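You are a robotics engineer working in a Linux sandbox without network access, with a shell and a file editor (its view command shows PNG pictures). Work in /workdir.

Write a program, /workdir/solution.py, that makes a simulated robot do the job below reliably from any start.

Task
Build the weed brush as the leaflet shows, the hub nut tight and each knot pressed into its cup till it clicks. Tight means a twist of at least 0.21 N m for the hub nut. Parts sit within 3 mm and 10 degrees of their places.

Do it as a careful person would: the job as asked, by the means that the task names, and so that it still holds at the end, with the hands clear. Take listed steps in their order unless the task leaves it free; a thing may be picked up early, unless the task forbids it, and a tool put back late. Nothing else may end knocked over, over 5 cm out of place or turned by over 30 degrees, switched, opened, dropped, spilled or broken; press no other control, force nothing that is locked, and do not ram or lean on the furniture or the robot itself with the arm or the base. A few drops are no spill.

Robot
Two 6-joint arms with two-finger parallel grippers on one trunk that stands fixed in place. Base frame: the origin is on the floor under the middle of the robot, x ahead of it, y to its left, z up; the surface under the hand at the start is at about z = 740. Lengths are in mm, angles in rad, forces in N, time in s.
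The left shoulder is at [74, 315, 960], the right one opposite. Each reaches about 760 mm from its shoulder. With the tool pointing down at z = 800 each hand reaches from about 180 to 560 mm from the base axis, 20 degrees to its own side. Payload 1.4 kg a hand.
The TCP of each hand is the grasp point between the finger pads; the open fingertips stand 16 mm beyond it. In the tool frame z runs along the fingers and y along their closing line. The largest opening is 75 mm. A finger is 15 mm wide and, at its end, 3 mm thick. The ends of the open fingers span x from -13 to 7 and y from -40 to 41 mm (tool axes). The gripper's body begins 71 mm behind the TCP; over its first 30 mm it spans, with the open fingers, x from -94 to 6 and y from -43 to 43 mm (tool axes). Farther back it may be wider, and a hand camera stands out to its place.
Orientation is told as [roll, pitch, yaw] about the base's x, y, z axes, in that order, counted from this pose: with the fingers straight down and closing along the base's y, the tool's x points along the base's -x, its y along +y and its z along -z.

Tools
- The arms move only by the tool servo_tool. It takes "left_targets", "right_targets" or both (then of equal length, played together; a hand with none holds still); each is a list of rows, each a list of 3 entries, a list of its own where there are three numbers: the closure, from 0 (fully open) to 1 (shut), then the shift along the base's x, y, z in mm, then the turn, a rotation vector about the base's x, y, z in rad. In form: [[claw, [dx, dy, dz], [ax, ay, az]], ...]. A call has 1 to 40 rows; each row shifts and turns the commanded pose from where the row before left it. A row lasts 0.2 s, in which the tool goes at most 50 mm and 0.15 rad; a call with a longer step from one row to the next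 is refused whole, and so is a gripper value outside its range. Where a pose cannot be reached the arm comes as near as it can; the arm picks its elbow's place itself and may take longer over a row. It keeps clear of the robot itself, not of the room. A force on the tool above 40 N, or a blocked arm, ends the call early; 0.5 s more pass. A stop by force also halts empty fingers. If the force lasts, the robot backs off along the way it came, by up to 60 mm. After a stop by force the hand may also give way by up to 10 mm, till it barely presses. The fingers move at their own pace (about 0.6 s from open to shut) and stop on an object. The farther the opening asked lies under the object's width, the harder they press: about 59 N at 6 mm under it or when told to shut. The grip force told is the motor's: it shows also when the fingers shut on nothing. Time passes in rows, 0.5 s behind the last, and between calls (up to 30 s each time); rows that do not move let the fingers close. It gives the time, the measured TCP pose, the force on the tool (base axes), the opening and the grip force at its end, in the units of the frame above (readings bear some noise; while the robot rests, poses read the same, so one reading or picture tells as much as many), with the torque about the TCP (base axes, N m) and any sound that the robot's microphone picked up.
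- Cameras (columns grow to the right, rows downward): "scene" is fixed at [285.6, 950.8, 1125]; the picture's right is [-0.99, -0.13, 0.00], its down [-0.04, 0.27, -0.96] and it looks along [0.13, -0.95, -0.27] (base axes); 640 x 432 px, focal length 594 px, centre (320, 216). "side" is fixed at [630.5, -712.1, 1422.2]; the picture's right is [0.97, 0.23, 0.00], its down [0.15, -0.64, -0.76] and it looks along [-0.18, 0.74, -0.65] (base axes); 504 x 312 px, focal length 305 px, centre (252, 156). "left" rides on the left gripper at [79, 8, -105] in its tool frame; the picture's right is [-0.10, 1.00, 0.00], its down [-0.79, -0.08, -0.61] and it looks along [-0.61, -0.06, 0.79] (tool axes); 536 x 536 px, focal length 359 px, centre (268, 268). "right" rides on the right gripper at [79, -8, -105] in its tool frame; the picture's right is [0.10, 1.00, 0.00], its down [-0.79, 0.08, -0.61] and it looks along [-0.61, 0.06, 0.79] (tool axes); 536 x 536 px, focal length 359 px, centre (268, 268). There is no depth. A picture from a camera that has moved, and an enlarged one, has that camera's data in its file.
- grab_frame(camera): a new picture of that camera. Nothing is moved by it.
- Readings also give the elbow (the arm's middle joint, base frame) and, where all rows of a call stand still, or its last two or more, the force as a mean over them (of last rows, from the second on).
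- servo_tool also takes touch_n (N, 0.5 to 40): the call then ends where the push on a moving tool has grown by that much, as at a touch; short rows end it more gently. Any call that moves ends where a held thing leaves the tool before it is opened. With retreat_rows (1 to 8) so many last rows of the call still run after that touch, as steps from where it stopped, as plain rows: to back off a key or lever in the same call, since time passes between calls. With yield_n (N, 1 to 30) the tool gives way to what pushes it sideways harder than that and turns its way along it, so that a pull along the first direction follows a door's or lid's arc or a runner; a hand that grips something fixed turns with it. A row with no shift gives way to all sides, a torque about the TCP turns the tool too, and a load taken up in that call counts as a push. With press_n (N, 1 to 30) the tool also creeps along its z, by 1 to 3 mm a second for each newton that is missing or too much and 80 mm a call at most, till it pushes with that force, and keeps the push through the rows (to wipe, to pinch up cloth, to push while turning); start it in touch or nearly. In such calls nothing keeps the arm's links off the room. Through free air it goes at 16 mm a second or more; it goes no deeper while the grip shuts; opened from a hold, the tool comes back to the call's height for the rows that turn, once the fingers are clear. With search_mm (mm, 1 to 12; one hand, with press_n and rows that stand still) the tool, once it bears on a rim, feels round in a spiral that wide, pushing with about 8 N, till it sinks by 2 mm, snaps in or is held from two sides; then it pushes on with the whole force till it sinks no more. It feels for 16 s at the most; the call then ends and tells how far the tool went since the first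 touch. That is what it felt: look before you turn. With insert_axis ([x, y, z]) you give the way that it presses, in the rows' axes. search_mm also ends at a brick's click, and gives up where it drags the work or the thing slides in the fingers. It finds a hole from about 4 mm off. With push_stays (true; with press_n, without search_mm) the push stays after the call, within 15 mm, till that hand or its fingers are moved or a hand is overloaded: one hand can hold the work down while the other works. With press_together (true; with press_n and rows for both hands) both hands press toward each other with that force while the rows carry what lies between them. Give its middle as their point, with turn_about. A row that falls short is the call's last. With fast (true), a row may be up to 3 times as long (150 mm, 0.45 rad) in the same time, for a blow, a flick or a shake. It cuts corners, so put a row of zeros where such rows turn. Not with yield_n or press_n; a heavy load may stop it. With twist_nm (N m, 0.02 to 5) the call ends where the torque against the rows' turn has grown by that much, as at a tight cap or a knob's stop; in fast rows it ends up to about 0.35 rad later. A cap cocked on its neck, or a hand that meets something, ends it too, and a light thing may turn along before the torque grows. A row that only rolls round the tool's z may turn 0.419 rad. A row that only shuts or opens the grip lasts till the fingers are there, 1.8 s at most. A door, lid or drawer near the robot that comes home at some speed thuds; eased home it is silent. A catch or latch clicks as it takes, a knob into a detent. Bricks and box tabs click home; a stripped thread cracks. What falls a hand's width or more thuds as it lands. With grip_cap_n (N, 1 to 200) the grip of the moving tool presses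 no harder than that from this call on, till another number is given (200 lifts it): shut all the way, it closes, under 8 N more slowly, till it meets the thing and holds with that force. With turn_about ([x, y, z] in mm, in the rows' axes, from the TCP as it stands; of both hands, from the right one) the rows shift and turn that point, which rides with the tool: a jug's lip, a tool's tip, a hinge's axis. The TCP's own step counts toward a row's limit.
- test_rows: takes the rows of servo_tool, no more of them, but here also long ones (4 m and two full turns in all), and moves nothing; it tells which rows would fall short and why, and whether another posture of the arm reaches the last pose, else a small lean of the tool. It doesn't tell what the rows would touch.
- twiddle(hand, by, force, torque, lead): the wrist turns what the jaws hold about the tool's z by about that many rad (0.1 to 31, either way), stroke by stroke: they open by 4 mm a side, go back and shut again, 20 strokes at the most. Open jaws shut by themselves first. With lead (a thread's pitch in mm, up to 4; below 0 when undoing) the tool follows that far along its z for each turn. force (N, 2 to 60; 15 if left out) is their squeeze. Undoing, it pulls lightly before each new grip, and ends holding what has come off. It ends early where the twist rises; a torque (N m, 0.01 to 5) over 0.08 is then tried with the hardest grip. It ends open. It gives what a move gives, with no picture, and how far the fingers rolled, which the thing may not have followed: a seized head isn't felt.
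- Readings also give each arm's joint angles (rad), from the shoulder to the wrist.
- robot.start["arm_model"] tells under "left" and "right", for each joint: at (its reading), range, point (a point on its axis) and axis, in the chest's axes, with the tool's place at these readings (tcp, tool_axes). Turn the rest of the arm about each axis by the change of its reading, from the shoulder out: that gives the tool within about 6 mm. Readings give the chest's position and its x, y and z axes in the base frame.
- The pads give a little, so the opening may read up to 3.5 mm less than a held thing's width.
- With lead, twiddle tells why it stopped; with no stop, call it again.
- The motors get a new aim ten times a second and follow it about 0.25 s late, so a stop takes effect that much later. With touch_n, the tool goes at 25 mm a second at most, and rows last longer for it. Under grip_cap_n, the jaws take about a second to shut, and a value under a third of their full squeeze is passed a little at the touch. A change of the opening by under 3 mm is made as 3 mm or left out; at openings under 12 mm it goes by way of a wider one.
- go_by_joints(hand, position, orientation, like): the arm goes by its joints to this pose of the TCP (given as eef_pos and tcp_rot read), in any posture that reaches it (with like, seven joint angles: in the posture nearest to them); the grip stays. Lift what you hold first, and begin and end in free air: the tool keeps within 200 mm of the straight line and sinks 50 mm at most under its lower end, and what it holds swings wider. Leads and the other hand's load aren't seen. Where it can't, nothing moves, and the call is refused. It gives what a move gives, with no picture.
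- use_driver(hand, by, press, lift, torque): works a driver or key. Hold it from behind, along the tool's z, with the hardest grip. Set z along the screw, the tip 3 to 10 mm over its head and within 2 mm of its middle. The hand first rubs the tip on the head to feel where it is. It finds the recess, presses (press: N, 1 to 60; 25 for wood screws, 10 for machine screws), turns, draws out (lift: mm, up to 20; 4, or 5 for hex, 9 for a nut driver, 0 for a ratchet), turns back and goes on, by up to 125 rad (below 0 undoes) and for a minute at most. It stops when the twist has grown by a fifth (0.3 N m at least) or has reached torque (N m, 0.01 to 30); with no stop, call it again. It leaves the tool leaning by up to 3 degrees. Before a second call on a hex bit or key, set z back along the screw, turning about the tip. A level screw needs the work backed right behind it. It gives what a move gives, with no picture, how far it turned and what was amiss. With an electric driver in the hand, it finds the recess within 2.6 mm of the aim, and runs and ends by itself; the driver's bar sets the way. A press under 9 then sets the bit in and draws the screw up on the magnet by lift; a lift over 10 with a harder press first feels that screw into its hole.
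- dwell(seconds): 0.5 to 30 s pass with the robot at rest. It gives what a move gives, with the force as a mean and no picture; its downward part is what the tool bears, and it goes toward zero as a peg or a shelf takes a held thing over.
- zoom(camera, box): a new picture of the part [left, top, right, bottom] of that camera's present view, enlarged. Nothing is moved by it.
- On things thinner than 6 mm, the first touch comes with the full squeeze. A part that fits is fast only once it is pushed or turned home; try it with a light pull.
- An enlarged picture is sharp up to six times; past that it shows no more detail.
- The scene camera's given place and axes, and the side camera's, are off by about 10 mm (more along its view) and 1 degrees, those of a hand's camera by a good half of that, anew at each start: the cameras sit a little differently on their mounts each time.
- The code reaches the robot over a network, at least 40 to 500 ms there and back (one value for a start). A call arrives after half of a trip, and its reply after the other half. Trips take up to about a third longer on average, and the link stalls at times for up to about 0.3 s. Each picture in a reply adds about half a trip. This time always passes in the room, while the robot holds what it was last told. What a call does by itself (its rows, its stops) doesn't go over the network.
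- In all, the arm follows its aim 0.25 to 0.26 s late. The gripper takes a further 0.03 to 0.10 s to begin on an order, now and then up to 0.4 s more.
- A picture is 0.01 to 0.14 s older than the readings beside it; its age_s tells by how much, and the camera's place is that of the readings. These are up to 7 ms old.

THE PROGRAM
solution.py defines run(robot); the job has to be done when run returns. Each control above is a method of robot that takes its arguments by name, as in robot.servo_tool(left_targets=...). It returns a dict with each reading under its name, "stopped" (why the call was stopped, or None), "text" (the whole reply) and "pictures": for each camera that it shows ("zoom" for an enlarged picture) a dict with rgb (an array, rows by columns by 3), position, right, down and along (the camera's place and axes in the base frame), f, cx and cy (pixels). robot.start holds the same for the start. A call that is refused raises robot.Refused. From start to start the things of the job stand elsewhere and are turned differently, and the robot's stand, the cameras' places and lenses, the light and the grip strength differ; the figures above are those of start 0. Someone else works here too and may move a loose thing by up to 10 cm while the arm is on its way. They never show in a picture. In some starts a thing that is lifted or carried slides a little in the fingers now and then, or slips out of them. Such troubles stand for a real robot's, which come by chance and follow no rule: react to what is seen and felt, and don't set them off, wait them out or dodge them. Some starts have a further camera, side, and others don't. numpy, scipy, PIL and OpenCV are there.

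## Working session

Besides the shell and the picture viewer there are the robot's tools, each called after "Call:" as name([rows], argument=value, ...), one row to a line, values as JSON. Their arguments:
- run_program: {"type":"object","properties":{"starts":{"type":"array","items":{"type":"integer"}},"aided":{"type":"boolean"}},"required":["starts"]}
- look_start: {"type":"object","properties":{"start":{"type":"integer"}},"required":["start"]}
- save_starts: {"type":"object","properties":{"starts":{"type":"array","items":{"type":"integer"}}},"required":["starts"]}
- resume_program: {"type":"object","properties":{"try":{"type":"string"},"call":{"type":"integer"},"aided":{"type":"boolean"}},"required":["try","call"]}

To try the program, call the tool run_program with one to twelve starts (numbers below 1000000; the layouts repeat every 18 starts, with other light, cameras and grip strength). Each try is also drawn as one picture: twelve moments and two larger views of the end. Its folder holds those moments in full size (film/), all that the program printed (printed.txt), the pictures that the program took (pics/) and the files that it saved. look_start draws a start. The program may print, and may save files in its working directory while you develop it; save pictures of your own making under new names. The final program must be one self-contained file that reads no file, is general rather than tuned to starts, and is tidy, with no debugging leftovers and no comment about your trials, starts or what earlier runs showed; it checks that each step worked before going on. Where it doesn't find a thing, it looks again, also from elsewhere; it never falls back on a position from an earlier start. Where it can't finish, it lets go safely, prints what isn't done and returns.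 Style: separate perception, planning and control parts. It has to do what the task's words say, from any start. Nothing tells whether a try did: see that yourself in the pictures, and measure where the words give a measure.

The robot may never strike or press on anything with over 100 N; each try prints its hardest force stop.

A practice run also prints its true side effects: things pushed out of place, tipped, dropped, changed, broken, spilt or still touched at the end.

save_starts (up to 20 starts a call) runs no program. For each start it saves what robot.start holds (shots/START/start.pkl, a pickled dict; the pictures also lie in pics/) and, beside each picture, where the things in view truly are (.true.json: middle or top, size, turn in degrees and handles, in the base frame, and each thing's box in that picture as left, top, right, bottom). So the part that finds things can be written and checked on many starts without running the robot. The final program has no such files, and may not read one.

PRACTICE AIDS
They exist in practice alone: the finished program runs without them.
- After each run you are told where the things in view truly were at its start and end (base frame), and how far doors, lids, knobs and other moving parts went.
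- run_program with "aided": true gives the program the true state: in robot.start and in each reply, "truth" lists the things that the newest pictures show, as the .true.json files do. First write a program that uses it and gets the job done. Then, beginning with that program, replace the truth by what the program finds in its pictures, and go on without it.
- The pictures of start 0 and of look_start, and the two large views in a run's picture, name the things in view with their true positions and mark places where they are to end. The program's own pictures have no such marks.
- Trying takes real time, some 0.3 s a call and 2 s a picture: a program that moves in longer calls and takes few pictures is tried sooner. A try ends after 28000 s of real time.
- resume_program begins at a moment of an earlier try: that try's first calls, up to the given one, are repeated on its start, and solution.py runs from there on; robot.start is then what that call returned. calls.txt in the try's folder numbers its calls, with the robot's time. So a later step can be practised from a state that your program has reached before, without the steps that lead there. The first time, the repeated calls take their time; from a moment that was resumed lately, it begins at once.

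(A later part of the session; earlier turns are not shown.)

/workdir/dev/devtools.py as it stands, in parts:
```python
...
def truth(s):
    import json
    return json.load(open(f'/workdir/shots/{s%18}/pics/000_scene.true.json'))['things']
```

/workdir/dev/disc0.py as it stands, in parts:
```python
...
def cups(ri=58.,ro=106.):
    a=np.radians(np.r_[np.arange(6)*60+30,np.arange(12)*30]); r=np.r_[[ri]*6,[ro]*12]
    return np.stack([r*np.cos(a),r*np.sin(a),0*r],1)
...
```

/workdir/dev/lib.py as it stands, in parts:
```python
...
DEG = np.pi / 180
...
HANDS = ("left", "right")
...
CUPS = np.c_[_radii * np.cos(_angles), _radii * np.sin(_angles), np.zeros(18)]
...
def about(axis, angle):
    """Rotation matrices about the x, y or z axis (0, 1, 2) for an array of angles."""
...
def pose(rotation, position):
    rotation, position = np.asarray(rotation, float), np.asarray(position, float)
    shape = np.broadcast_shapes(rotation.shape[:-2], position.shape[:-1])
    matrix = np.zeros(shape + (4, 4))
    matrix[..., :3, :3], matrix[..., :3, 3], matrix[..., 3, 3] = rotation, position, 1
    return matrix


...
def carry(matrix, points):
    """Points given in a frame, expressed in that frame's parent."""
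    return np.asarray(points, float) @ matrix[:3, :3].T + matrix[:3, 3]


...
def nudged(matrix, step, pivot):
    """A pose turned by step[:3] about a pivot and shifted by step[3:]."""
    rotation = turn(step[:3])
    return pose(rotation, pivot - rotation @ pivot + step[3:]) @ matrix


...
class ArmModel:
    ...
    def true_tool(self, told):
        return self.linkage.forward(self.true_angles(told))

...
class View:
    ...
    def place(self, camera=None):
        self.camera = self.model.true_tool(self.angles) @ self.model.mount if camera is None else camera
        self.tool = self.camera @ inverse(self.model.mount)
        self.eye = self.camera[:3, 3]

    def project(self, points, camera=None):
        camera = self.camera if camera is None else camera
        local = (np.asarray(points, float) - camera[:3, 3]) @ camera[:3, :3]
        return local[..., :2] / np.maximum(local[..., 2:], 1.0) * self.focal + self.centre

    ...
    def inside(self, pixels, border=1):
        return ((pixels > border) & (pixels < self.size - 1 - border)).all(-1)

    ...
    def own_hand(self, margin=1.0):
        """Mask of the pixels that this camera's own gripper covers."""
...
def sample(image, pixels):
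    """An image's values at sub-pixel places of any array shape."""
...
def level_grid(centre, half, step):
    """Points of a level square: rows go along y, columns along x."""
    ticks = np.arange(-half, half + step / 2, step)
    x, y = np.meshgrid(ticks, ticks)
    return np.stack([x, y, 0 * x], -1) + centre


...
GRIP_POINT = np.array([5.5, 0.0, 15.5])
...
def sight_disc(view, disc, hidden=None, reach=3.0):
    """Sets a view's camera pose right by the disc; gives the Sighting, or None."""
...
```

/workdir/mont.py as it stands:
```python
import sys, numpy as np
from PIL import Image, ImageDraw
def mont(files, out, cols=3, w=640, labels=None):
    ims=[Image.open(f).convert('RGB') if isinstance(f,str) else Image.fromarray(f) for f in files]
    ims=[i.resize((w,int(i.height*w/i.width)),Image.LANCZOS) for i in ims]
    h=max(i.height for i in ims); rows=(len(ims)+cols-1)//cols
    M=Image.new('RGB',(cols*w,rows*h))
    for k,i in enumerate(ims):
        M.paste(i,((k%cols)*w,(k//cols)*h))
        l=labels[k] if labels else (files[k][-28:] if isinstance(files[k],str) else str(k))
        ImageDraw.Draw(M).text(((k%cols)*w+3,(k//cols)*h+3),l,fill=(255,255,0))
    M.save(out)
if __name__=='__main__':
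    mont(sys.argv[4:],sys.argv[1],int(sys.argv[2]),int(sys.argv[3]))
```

Call:
run_program(starts=[1,3,0,2,16,10])

```text
start 1: the program ran to its end; ended at 114 s after 65 calls; force stops 0; side effects: none; picture: runs/007_start1/film.png
truly, at the start (base frame, mm): drive hub middle [340.0, 378.0, 756.0], turned -109.0 degrees; hub nut middle [587.0, -284.0, 759.0], turned -159.0 degrees; white knot middle [541.0, 181.0, 758.0], turned 89.0 degrees; white knot middle [586.0, 255.0, 758.0], turned 107.0 degrees; white knot middle [572.0, 294.0, 758.0], turned -11.0 degrees; white knot middle [410.0, -165.0, 779.0], turned -90.0 degrees; white knot middle [410.0, -221.0, 779.0], turned -90.0 degrees; white knot middle [563.0, -378.0, 758.0], turned -97.0 degrees; brown knot middle [418.0, 181.0, 758.0], turned 119.0 degrees; brown knot middle [597.0, 186.0, 758.0], turned -48.0 degrees; brown knot middle [470.0, 337.0, 779.0], turned -90.0 degrees; brown knot middle [465.0, -131.0, 758.0], turned 69.0 degrees; brown knot middle [470.0, -221.0, 779.0], turned -90.0 degrees; brown knot middle [401.0, -360.0, 758.0], turned 43.0 degrees; black knot middle [530.0, 225.0, 779.0], turned -90.0 degrees; black knot middle [470.0, 225.0, 780.0], turned 2.0 degrees
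truly, at the end (base frame, mm): drive hub middle [340.0, 378.0, 756.0], turned -109.0 degrees; hub nut middle [587.0, -284.0, 759.0], turned -159.0 degrees; white knot middle [541.0, 181.0, 758.0], turned 89.0 degrees; white knot middle [586.0, 255.0, 758.0], turned 107.0 degrees; white knot middle [572.0, 294.0, 758.0], turned -11.0 degrees; white knot middle [410.0, -165.0, 779.0], turned -90.0 degrees; white knot middle [410.0, -221.0, 779.0], turned -90.0 degrees; white knot middle [563.0, -378.0, 758.0], turned -97.0 degrees; brown knot middle [418.0, 181.0, 758.0], turned 119.0 degrees; brown knot middle [597.0, 186.0, 758.0], turned -48.0 degrees; brown knot middle [470.0, 337.0, 779.0], turned -90.0 degrees; brown knot middle [465.0, -131.0, 758.0], turned 69.0 degrees; brown knot middle [470.0, -221.0, 779.0], turned -90.0 degrees; brown knot middle [401.0, -360.0, 758.0], turned 43.0 degrees; black knot middle [530.0, 225.0, 779.0], turned -90.0 degrees; black knot middle [470.0, 225.0, 780.0], turned 2.0 degrees

start 3: the program ran to its end; ended at 115 s after 65 calls; force stops 0; side effects: none; picture: runs/007_start3/film.png
truly, at the start (base frame, mm): drive hub middle [433.0, 404.0, 756.0], turned -123.0 degrees; hub nut middle [356.0, -261.0, 759.0], turned 12.0 degrees; white knot middle [410.0, 225.0, 779.0], turned -90.0 degrees; white knot middle [368.0, 267.0, 758.0], turned -163.0 degrees; white knot middle [410.0, 337.0, 779.0], turned -90.0 degrees; white knot middle [586.0, -231.0, 758.0], turned 4.0 degrees; white knot middle [410.0, -221.0, 779.0], turned -90.0 degrees; white knot middle [591.0, -282.0, 758.0], turned -31.0 degrees; brown knot middle [470.0, 197.0, 758.0], turned 77.0 degrees; brown knot middle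 [470.0, 281.0, 779.0], turned -90.0 degrees; brown knot middle [519.0, 371.0, 758.0], turned 59.0 degrees; brown knot middle [449.0, -117.0, 758.0], turned 93.0 degrees; brown knot middle [572.0, -162.0, 758.0], turned 150.0 degrees; brown knot middle [531.0, -351.0, 758.0], turned -173.0 degrees; black knot middle [579.0, 177.0, 758.0], turned 124.0 degrees; black knot middle [530.0, 281.0, 779.0], turned -90.0 degrees
truly, at the end (base frame, mm): drive hub middle [433.0, 404.0, 756.0], turned -123.0 degrees; hub nut middle [356.0, -261.0, 759.0], turned 12.0 degrees; white knot middle [410.0, 225.0, 779.0], turned -90.0 degrees; white knot middle [368.0, 267.0, 758.0], turned -163.0 degrees; white knot middle [410.0, 337.0, 779.0], turned -90.0 degrees; white knot middle [586.0, -231.0, 758.0], turned 4.0 degrees; white knot middle [410.0, -221.0, 779.0], turned -90.0 degrees; white knot middle [591.0, -282.0, 758.0], turned -31.0 degrees; brown knot middle [470.0, 197.0, 758.0], turned 77.0 degrees; brown knot middle [470.0, 281.0, 779.0], turned -90.0 degrees; brown knot middle [519.0, 371.0, 758.0], turned 59.0 degrees; brown knot middle [449.0, -117.0, 758.0], turned 93.0 degrees; brown knot middle [572.0, -162.0, 758.0], turned 150.0 degrees; brown knot middle [531.0, -351.0, 758.0], turned -173.0 degrees; black knot middle [579.0, 177.0, 758.0], turned 124.0 degrees; black knot middle [530.0, 281.0, 779.0], turned -90.0 degrees

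start 0: the program ran to its end; ended at 139 s after 65 calls; force stops 0; side effects: none; picture: runs/007_start0/film.png
truly, at the start (base frame, mm): drive hub middle [348.0, 200.0, 756.0], turned -76.0 degrees; hub nut middle [595.0, -333.0, 759.0], turned -157.0 degrees; white knot middle [600.0, 222.0, 758.0], turned -6.0 degrees; white knot middle [470.0, 224.0, 779.0], turned 92.0 degrees; white knot middle [410.0, 337.0, 779.0], turned -90.0 degrees; white knot middle [580.0, -171.0, 758.0], turned 67.0 degrees; white knot middle [410.0, -221.0, 779.0], turned -90.0 degrees; white knot middle [619.0, -129.0, 758.0], turned -7.0 degrees; brown knot middle [552.0, 180.0, 758.0], turned 50.0 degrees; brown knot middle [591.0, 357.0, 758.0], turned -131.0 degrees; brown knot middle [470.0, 337.0, 779.0], turned -90.0 degrees; brown knot middle [470.0, -165.0, 779.0], turned -90.0 degrees; brown knot middle [569.0, -217.0, 758.0], turned 179.0 degrees; brown knot middle [353.0, -330.0, 758.0], turned -70.0 degrees; black knot middle [530.0, 225.0, 779.0], turned -90.0 degrees; black knot middle [530.0, 281.0, 779.0], turned -90.0 degrees
truly, at the end (base frame, mm): drive hub middle [348.0, 200.0, 756.0], turned -76.0 degrees; hub nut middle [595.0, -333.0, 759.0], turned -157.0 degrees; white knot middle [600.0, 222.0, 758.0], turned -6.0 degrees; white knot middle [470.0, 224.0, 779.0], turned 92.0 degrees; white knot middle [410.0, 337.0, 779.0], turned -90.0 degrees; white knot middle [580.0, -171.0, 758.0], turned 67.0 degrees; white knot middle [410.0, -221.0, 779.0], turned -90.0 degrees; white knot middle [619.0, -129.0, 758.0], turned -7.0 degrees; brown knot middle [552.0, 180.0, 758.0], turned 50.0 degrees; brown knot middle [591.0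, 357.0, 758.0], turned -131.0 degrees; brown knot middle [470.0, 337.0, 779.0], turned -90.0 degrees; brown knot middle [470.0, -165.0, 779.0], turned -90.0 degrees; brown knot middle [569.0, -217.0, 758.0], turned 179.0 degrees; brown knot middle [353.0, -330.0, 758.0], turned -70.0 degrees; black knot middle [530.0, 225.0, 779.0], turned -90.0 degrees; black knot middle [530.0, 281.0, 779.0], turned -90.0 degrees

start 2: the program ran to its end; ended at 147 s after 65 calls; force stops 0; side effects: none; picture: runs/007_start2/film.png
truly, at the start (base frame, mm): drive hub middle [289.0, -10.0, 756.0], turned 2.0 degrees; hub nut middle [303.0, 85.0, 759.0], turned -156.0 degrees; white knot middle [327.0, 142.0, 758.0], turned 175.0 degrees; white knot middle [395.0, 138.0, 758.0], turned 99.0 degrees; white knot middle [534.0, 245.0, 758.0], turned 69.0 degrees; white knot middle [541.0, -249.0, 758.0], turned 56.0 degrees; white knot middle [542.0, -204.0, 758.0], turned -103.0 degrees; white knot middle [402.0, -365.0, 758.0], turned 94.0 degrees; brown knot middle [331.0, 190.0, 779.0], turned -178.0 degrees; brown knot middle [323.0, 288.0, 758.0], turned -160.0 degrees; brown knot middle [530.0, 290.0, 758.0], turned 162.0 degrees; brown knot middle [503.0, -161.0, 758.0], turned 108.0 degrees; brown knot middle [528.0, -297.0, 758.0], turned -152.0 degrees; brown knot middle [476.0, -410.0, 758.0], turned -18.0 degrees; black knot middle [420.0, 288.0, 779.0], turned 136.0 degrees; black knot middle [480.0, 231.0, 779.0], turned -90.0 degrees
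truly, at the end (base frame, mm): drive hub middle [289.0, -10.0, 756.0], turned 2.0 degrees; hub nut middle [303.0, 85.0, 759.0], turned -156.0 degrees; white knot middle [327.0, 142.0, 758.0], turned 175.0 degrees; white knot middle [395.0, 138.0, 758.0], turned 99.0 degrees; white knot middle [534.0, 245.0, 758.0], turned 69.0 degrees; white knot middle [541.0, -249.0, 758.0], turned 56.0 degrees; white knot middle [542.0, -204.0, 758.0], turned -103.0 degrees; white knot middle [402.0, -365.0, 758.0], turned 94.0 degrees; brown knot middle [331.0, 190.0, 779.0], turned -178.0 degrees; brown knot middle [323.0, 288.0, 758.0], turned -160.0 degrees; brown knot middle [530.0, 290.0, 758.0], turned 162.0 degrees; brown knot middle [503.0, -161.0, 758.0], turned 108.0 degrees; brown knot middle [528.0, -297.0, 758.0], turned -152.0 degrees; brown knot middle [476.0, -410.0, 758.0], turned -18.0 degrees; black knot middle [420.0, 288.0, 779.0], turned 136.0 degrees; black knot middle [480.0, 231.0, 779.0], turned -90.0 degrees

start 16: the program ran to its end; ended at 115 s after 65 calls; force stops 0; side effects: none; picture: runs/007_start16/film.png
truly, at the start (base frame, mm): drive hub middle [199.0, 39.0, 754.0], turned -66.0 degrees; hub nut middle [486.0, -192.0, 759.0], turned 45.0 degrees; white knot middle [343.0, 25.0, 779.0], turned -45.0 degrees; white knot middle [303.0, 64.0, 779.0], turned -45.0 degrees; white knot middle [385.0, 67.0, 779.0], turned -22.0 degrees; white knot middle [634.0, -186.0, 758.0], turned -32.0 degrees; white knot middle [658.0, -291.0, 779.0], turned -45.0 degrees; white knot middle [541.0, -313.0, 754.0], turned -67.0 degrees; brown knot middle [480.0, 158.0, 758.0], turned 80.0 degrees; brown knot middle [346.0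, 107.0, 779.0], turned -45.0 degrees; brown knot middle [382.0, 230.0, 758.0], turned 49.0 degrees; brown knot middle [715.0, -99.0, 758.0], turned -121.0 degrees; brown knot middle [585.0, -235.0, 758.0], turned 115.0 degrees; brown knot middle [597.0, -367.0, 755.0], turned -91.0 degrees; black knot middle [428.0, 110.0, 779.0], turned -45.0 degrees; black knot middle [422.0, 208.0, 758.0], turned 118.0 degrees
truly, at the end (base frame, mm): drive hub middle [199.0, 39.0, 754.0], turned -66.0 degrees; hub nut middle [486.0, -192.0, 759.0], turned 45.0 degrees; white knot middle [343.0, 25.0, 779.0], turned -45.0 degrees; white knot middle [303.0, 64.0, 779.0], turned -45.0 degrees; white knot middle [385.0, 67.0, 779.0], turned -22.0 degrees; white knot middle [634.0, -186.0, 758.0], turned -32.0 degrees; white knot middle [658.0, -291.0, 779.0], turned -45.0 degrees; white knot middle [541.0, -313.0, 754.0], turned -67.0 degrees; brown knot middle [480.0, 158.0, 758.0], turned 80.0 degrees; brown knot middle [346.0, 107.0, 779.0], turned -45.0 degrees; brown knot middle [382.0, 230.0, 758.0], turned 49.0 degrees; brown knot middle [715.0, -99.0, 758.0], turned -121.0 degrees; brown knot middle [585.0, -235.0, 758.0], turned 115.0 degrees; brown knot middle [597.0, -367.0, 755.0], turned -91.0 degrees; black knot middle [428.0, 110.0, 779.0], turned -45.0 degrees; black knot middle [422.0, 208.0, 758.0], turned 118.0 degrees

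start 10: the program ran to its end; ended at 120 s after 65 calls; force stops 0; side effects: none; picture: runs/007_start10/film.png
truly, at the start (base frame, mm): drive hub middle [390.0, 204.0, 756.0], turned -95.0 degrees; hub nut middle [518.0, -370.0, 759.0], turned -52.0 degrees; white knot middle [460.0, 225.0, 779.0], turned -90.0 degrees; white knot middle [460.0, 281.0, 779.0], turned -90.0 degrees; white knot middle [460.0, 337.0, 779.0], turned -90.0 degrees; white knot middle [634.0, -256.0, 758.0], turned -99.0 degrees; white knot middle [460.0, -130.0, 758.0], turned -111.0 degrees; white knot middle [392.0, -190.0, 758.0], turned -141.0 degrees; brown knot middle [549.0, 176.0, 758.0], turned 32.0 degrees; brown knot middle [652.0, 218.0, 758.0], turned 58.0 degrees; brown knot middle [520.0, 337.0, 779.0], turned -90.0 degrees; brown knot middle [602.0, -123.0, 758.0], turned 50.0 degrees; brown knot middle [520.0, -221.0, 779.0], turned -90.0 degrees; brown knot middle [384.0, -292.0, 757.0], turned 151.0 degrees; black knot middle [447.0, 183.0, 758.0], turned 62.0 degrees; black knot middle [635.0, 297.0, 758.0], turned 32.0 degrees
truly, at the end (base frame, mm): drive hub middle [390.0, 204.0, 756.0], turned -95.0 degrees; hub nut middle [518.0, -370.0, 759.0], turned -52.0 degrees; white knot middle [460.0, 225.0, 779.0], turned -90.0 degrees; white knot middle [460.0, 281.0, 779.0], turned -90.0 degrees; white knot middle [460.0, 337.0, 779.0], turned -90.0 degrees; white knot middle [634.0, -256.0, 758.0], turned -99.0 degrees; white knot middle [460.0, -130.0, 758.0], turned -111.0 degrees; white knot middle [392.0, -190.0, 758.0], turned -141.0 degrees; brown knot middle [549.0, 176.0, 758.0], turned 32.0 degrees; brown knot middle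 [652.0, 218.0, 758.0], turned 58.0 degrees; brown knot middle [520.0, 337.0, 779.0], turned -90.0 degrees; brown knot middle [602.0, -123.0, 758.0], turned 50.0 degrees; brown knot middle [520.0, -221.0, 779.0], turned -90.0 degrees; brown knot middle [384.0, -292.0, 757.0], turned 151.0 degrees; black knot middle [447.0, 183.0, 758.0], turned 62.0 degrees; black knot middle [635.0, 297.0, 758.0], turned 32.0 degrees
```

```bash
cd /workdir; for s in 1 3 0 2 16 10; do echo == $s; grep -v '#' runs/007_start$s/out.txt | head -4; done; grep '#' runs/007_start1/out.txt | head -5; ./py - <<'E'
import pickle,lib,mont
V=pickle.load(open('/workdir/runs/007_start16/views.pkl','rb'))
mont.mont([v.rgb for v in V],'/workdir/tmp/a.png',4,400)
E
```

```text
== 1
disc [495.03  28.28 771.91] 0.5156816860629032 18 cpu 8.450445729
left [ 1.41  0.52 -0.2   4.03  2.06 -3.44] [-0.   -0.13 -0.13 -0.54 -0.93 -0.  ] [  79.55    6.56 -104.61]
right [-0.56  0.34  0.53  2.61 -0.76 -1.66] [-0.    0.35  0.21  0.1  -0.4  -0.  ] [  82.72   -6.82 -110.99]
CALL 39
== 3
disc [515.19  21.66 769.71] -0.9123047433156178 18 cpu 8.523699588
left [-1.21 -0.02  0.16 -3.8  -0.85 -0.59] [ 0.    0.24  0.1   0.2  -0.73 -0.  ] [  88.84   12.65 -116.09]
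right [-0.69  0.43 -0.31 -0.74  1.84  1.96] [ 0.    0.06  0.09  0.33 -0.42  0.  ] [  82.97   -5.6  -105.81]
CALL 39
== 0
disc [504.55  31.5  771.33] 0.2278504139876464 18 cpu 8.375580958
left [ 0.78  0.45 -0.13  1.15  1.17  0.91] [ 0.    0.1  -0.19  0.08 -0.56 -0.  ] [  78.62   12.47 -104.44]
right [ 0.57  0.77 -0.73  0.94  1.44 -1.69] [ 0.   -0.14  0.01 -0.34 -0.63  0.  ] [  79.38  -12.54 -105.59]
CALL 39
== 2
disc [462.41 -20.18 769.31] -0.08001250574802217 18 cpu 8.234535618
left [-0.42  0.2   0.11 -1.95 -1.43 -1.25] [ 0.    0.08  0.05  0.28 -0.28  0.  ] [  79.43    9.11 -103.09]
right [ 0.27  0.4  -0.16 -1.56  1.24 -0.35] [-0.   -0.18 -0.08  0.07 -0.5   0.  ] [  74.91   -7.93 -106.68]
CALL 39
== 16
disc [552.32 -68.86 769.98] -17.977505137786512 18 cpu 8.536729717
left [-2.47  0.16 -0.58 -4.29  0.02  2.  ] [-0.    0.42 -0.02  0.05 -0.51  0.  ] [  83.61   10.57 -107.94]
right [-2.44  0.55 -0.2   1.92  1.24  0.01] [-0.    0.08 -0.06  0.12 -0.51  0.  ] [  83.27   -3.   -105.58]
CALL 39
== 10
disc [558.75  17.   770.22] -1.324703982075953 18 cpu 8.131796218
left [-1.35  0.4  -0.46 -1.84  0.2   0.81] [-0.    0.24 -0.05  0.08 -0.62 -0.  ] [  74.18    6.35 -105.75]
right [-1.1   0.45 -0.18  0.95  0.79 -3.3 ] [ 0.    0.24  0.11  0.11 -0.52 -0.  ] [  86.1    -8.79 -116.78]
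CALL 39
  #1 t=1.8  l[6] p=[276.6, 401.1, 979.0] F=[0.3, -0.1, -0.4] w=75.0/0.1 r[6] p=[277.6, -400.8, 979.2] F=[-0.7, 0.0, 0.9] w=75.0/0.0   
  #2 t=5.0  l[13] p=[380.8, 65.7, 1038.0] F=[-3.4, 2.4, -2.3] w=75.0/0.1   
  #4 t=6.8  l[5] p=[423.8, 61.9, 1022.0] F=[-0.6, 0.0, -0.2] w=75.0/0.0   
  #6 t=9.9  l[12] p=[461.3, 20.2, 980.2] F=[0.9, 0.6, 1.2] w=75.0/0.0   
  #8 t=12.6  l[10] p=[449.1, 10.6, 938.1] F=[0.8, -1.4, 0.1] w=75.0/0.0   
```

View /workdir/tmp/a.png

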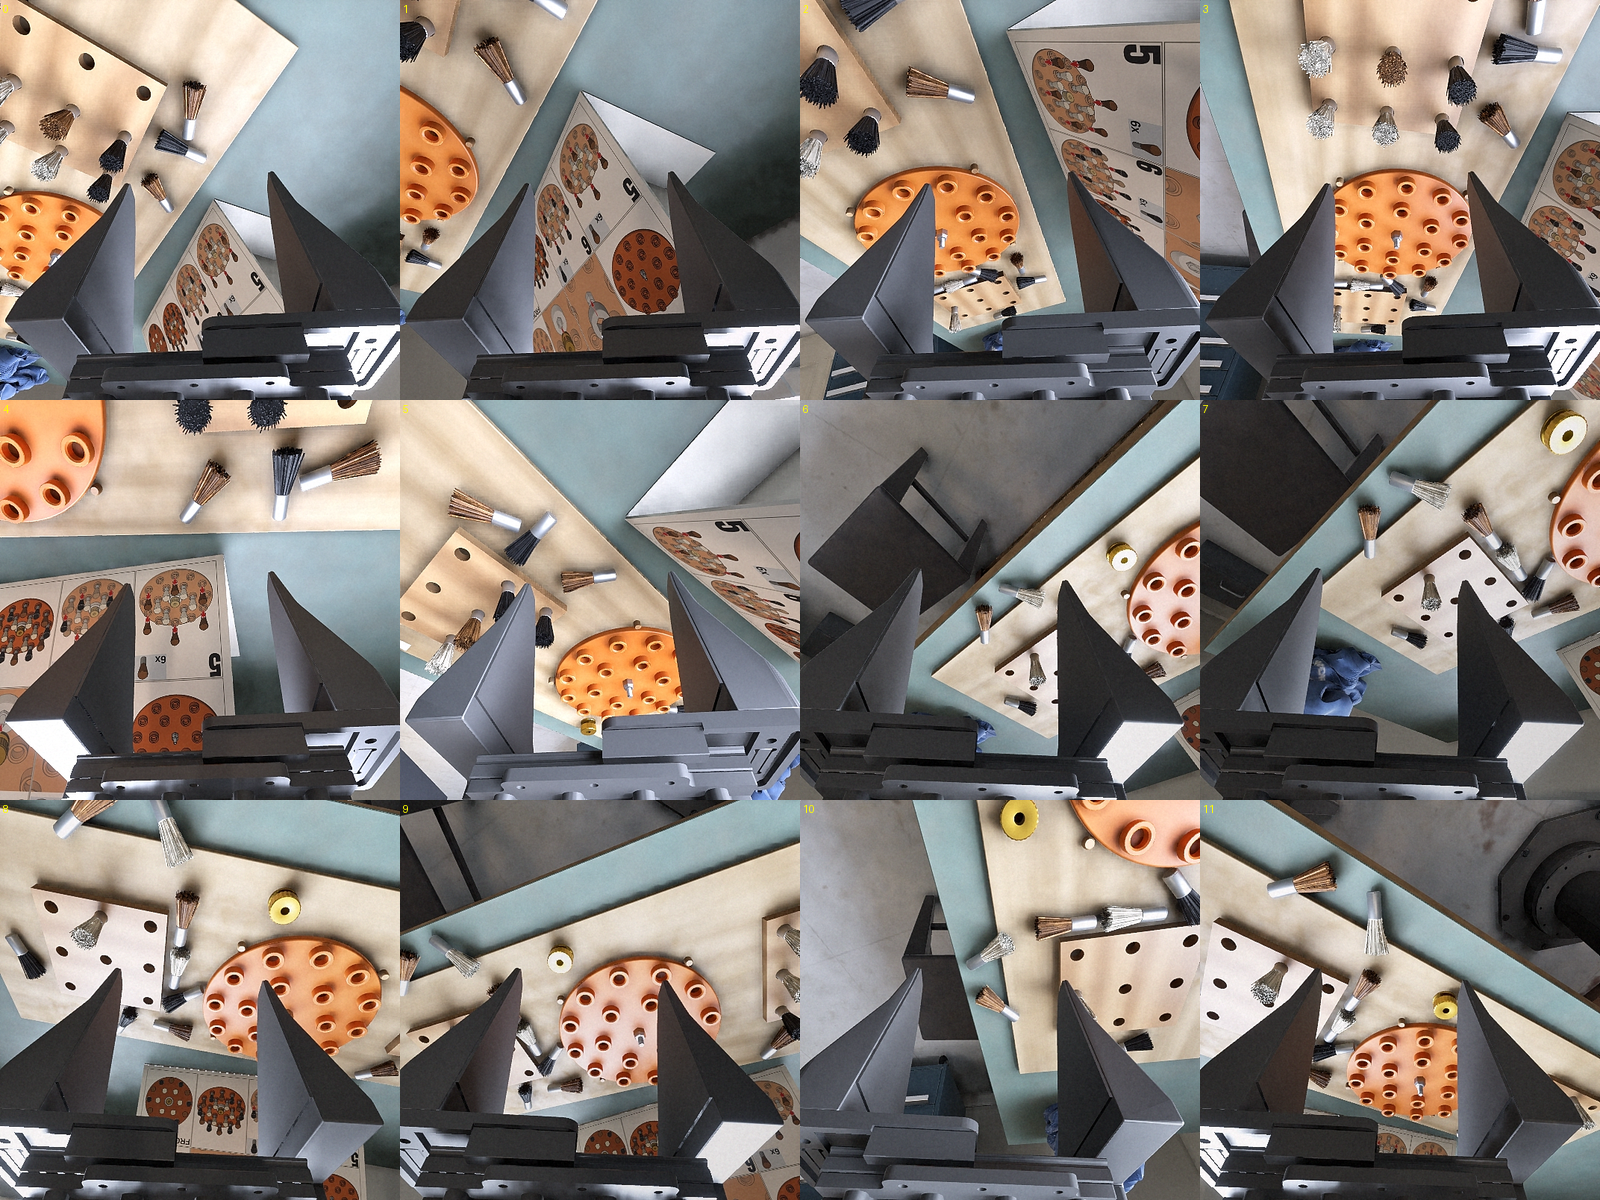

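```bash
cd /workdir; cat > tmp/pin.py <<'E'
import sys; sys.path.insert(0,'/workdir/dev')
from devtools import *
import mont
def pinned(S,true):
    models,fm,sightings=S['models'],S['finger_mounts'],S['sightings']
    spread = np.r_[np.array([1.0, 1.0, 1.0, 3.0, 2.5, 2.5]) * DEG, np.array([0.01, 0.5, 0.5, 0.7, 0.5, 0.01]) * DEG,[0.3 * DEG] * 3, [0.3] * 3]
    def adopt(x):
        for hand, values in zip(HANDS, x.reshape(2, -1) * spread):
            models[hand].offset, models[hand].sag = values[:6], values[6:12]
            models[hand].mount = nudged(fm[hand], values[12:], GRIP_POINT)
    def misfit(x):
        adopt(x); cups=carry(true,CUPS); parts=[x]
        for s in sightings:
            v=s.view; cam=v.model.true_tool(v.angles)@v.model.mount
            a=s.weights@(v.project(cups[s.cups],cam)-s.pixels).ravel(); parts.append(a/(1+a@a/(4*len(a)))**.3)
        return np.concatenate(parts)
    r=least_squares(misfit,np.zeros(36)); adopt(r.x); S['disc']=true; print('cost',r.cost)
    for n,m in models.items(): print(n,m.offset/DEG,m.sag/DEG,m.mount[:3,3])
for s in (1,3):
    S=pickle.load(open(f'runs/007_start{s}/state.pkl','rb'))
    pinned(S,pose(np.eye(3),[505.4,29.8,771]))
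    pickle.dump(S,open(f'tmp/pin{s}.pkl','wb'))
    V=pickle.load(open(f'runs/007_start{s}/views.pkl','rb')); ims=[]
    for v in V:
        v.model=S['models'][v.model.hand]; v.place(); im=v.rgb.copy()
        for t in truth(s):
            u=v.project(t['centre']); cv2.circle(im,tuple(np.round(u*8).astype(int)),16,(0,255,0),-1,cv2.LINE_AA,3)
        for x in(410,470,530):
            for y in (225,281,337,-165,-221,-277):
                u=v.project([x,y,761]); cv2.circle(im,tuple(np.round(u*8).astype(int)),12,(255,0,255),-1,cv2.LINE_AA,3)
        ims.append(im[:400])
    if s==1: mont.mont([ims[i] for i in (0,1,4,6,7,10)],'tmp/a.png',3,536)
E
./py tmp/pin.py
```

```text
cost 153.78851789801726
left [ 2.22  2.04 -2.21  4.05  2.25 -2.23] [-0.   -1.1   0.02 -0.25 -1.61 -0.  ] [  78.78    6.81 -104.89]
right [-1.1   2.26 -2.1   2.81 -0.8  -1.64] [-0.   -0.53  0.34  0.48 -1.2  -0.  ] [  81.84   -6.81 -111.26]
cost 107.74240508309407
left [-1.31 -2.25  2.93 -3.75 -1.17 -1.42] [ 0.    1.79  0.03 -0.07  0.44  0.  ] [  89.35   12.58 -115.99]
right [ 0.66 -0.18  0.27 -0.57  1.94  2.33] [-0.    0.45  0.03  0.28 -0.16  0.  ] [  83.18   -5.54 -105.77]
```

View /workdir/tmp/a.png

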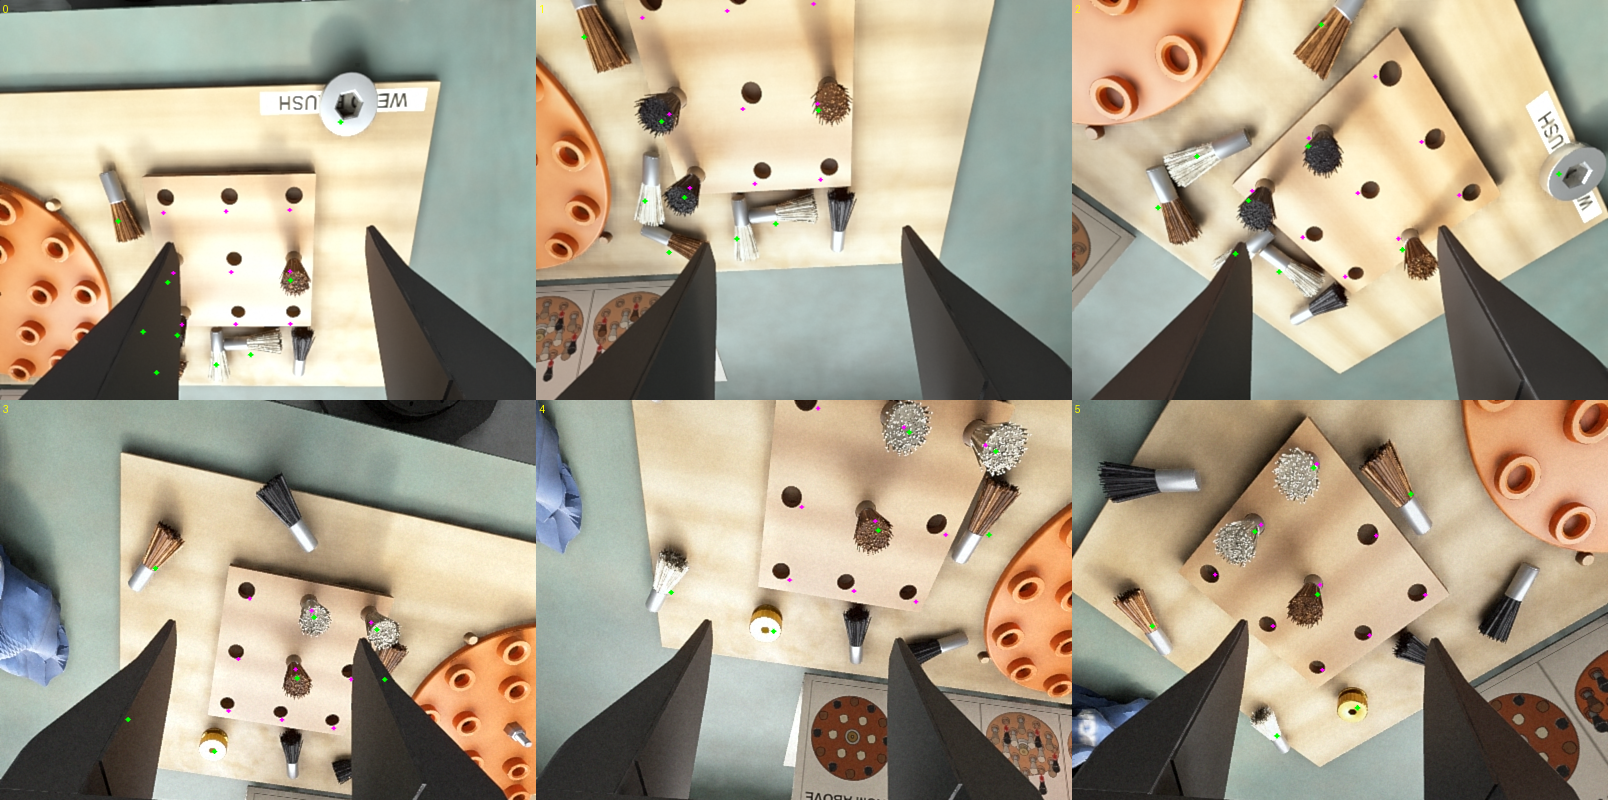

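```bash
cd /workdir; cat > tmp/chk.py <<'E'
import sys; sys.path.insert(0,'/workdir/dev')
from devtools import *
import mont
ims=[]
for s in (1,3,2):
    V=pickle.load(open(f'runs/007_start{s}/views.pkl','rb'))
    for i in (1,4,7,10)[:4]:
        v=V[i]; im=v.rgb.copy()
        for t in truth(s):
            u=v.project(t['centre']); cv2.circle(im,tuple(np.round(u*8).astype(int)),16,(0,255,0),-1,cv2.LINE_AA,3)
        d=np.array([-50,6.5,0])*(s==2)
        for x in(410,470,530):
            for y in (225,281,337,-165,-221,-277):
                u=v.project(d+[x,y,761]); cv2.circle(im,tuple(np.round(u*8).astype(int)),12,(255,0,255),-1,cv2.LINE_AA,3)
        ims.append(im[:330])
mont.mont(ims,'tmp/a.png',4,440)
E
./py tmp/chk.py
```

```text
(no output)
```

View /workdir/tmp/a.png

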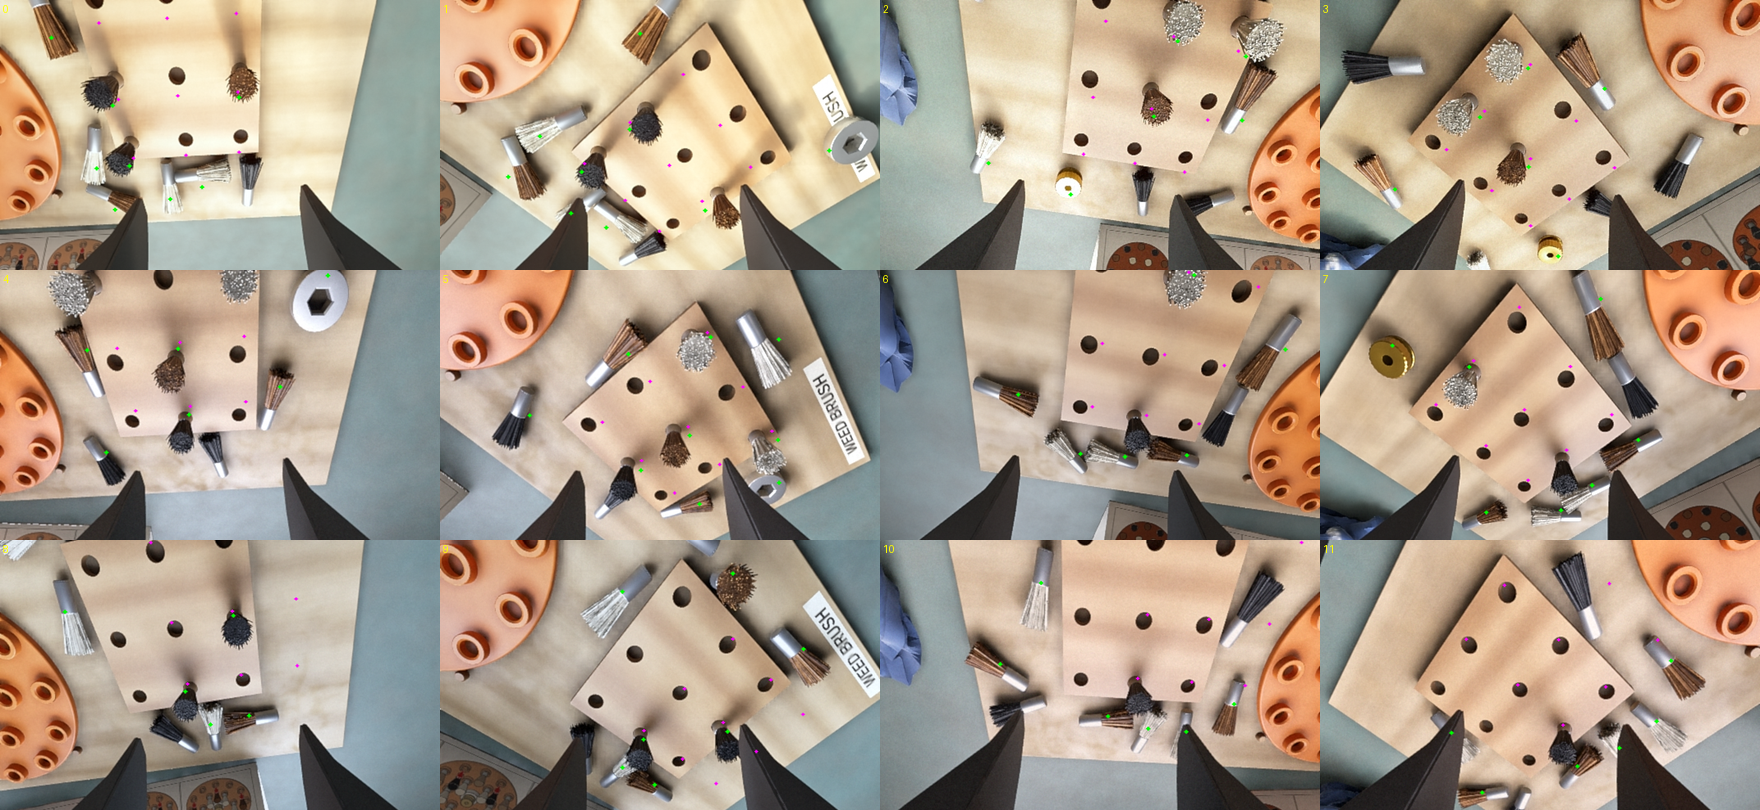

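```bash
cd /workdir; cat > tmp/holes.py <<'E'
import sys; sys.path.insert(0,'/workdir/dev')
from devtools import *
import mont
ims=[]
for s in (1,3,0,2,10,16):
    S=pickle.load(open(f'runs/007_start{s}/state.pkl','rb')); disc=S['disc']
    if s==16: disc=disc@pose(about(2,60*DEG),[0,0,0])
    g=level_grid(np.zeros(3),380,1.0)[:,180:580]+[0,0,-10]; P=carry(disc,g); acc=[]
    for si in S['sightings']:
        v=si.view; v.place(); sight_disc(v,S['disc'])
        u=v.project(P); im=sample(v.rgb,u).astype(float); ok=v.inside(u)&(sample(v.own_hand(3),u)==0); im[~ok]=np.nan; acc.append(im)
    m=np.nan_to_num(np.nanmedian(acc,0)).astype(np.uint8).copy()
    for x in(-95.4,-35.4,24.6):
        for y in(195,251,307,-195,-251,-307): cv2.circle(m,(int(round(x+200)),y+380),1,(0,255,0),-1)
    ims.append(m)
mont.mont(ims,'tmp/a.png',6,320)
E
./py tmp/holes.py 2>&1 | grep -v -i warn
```

```text
  m=np.nan_to_num(np.nanmedian(acc,0)).astype(np.uint8).copy()
```

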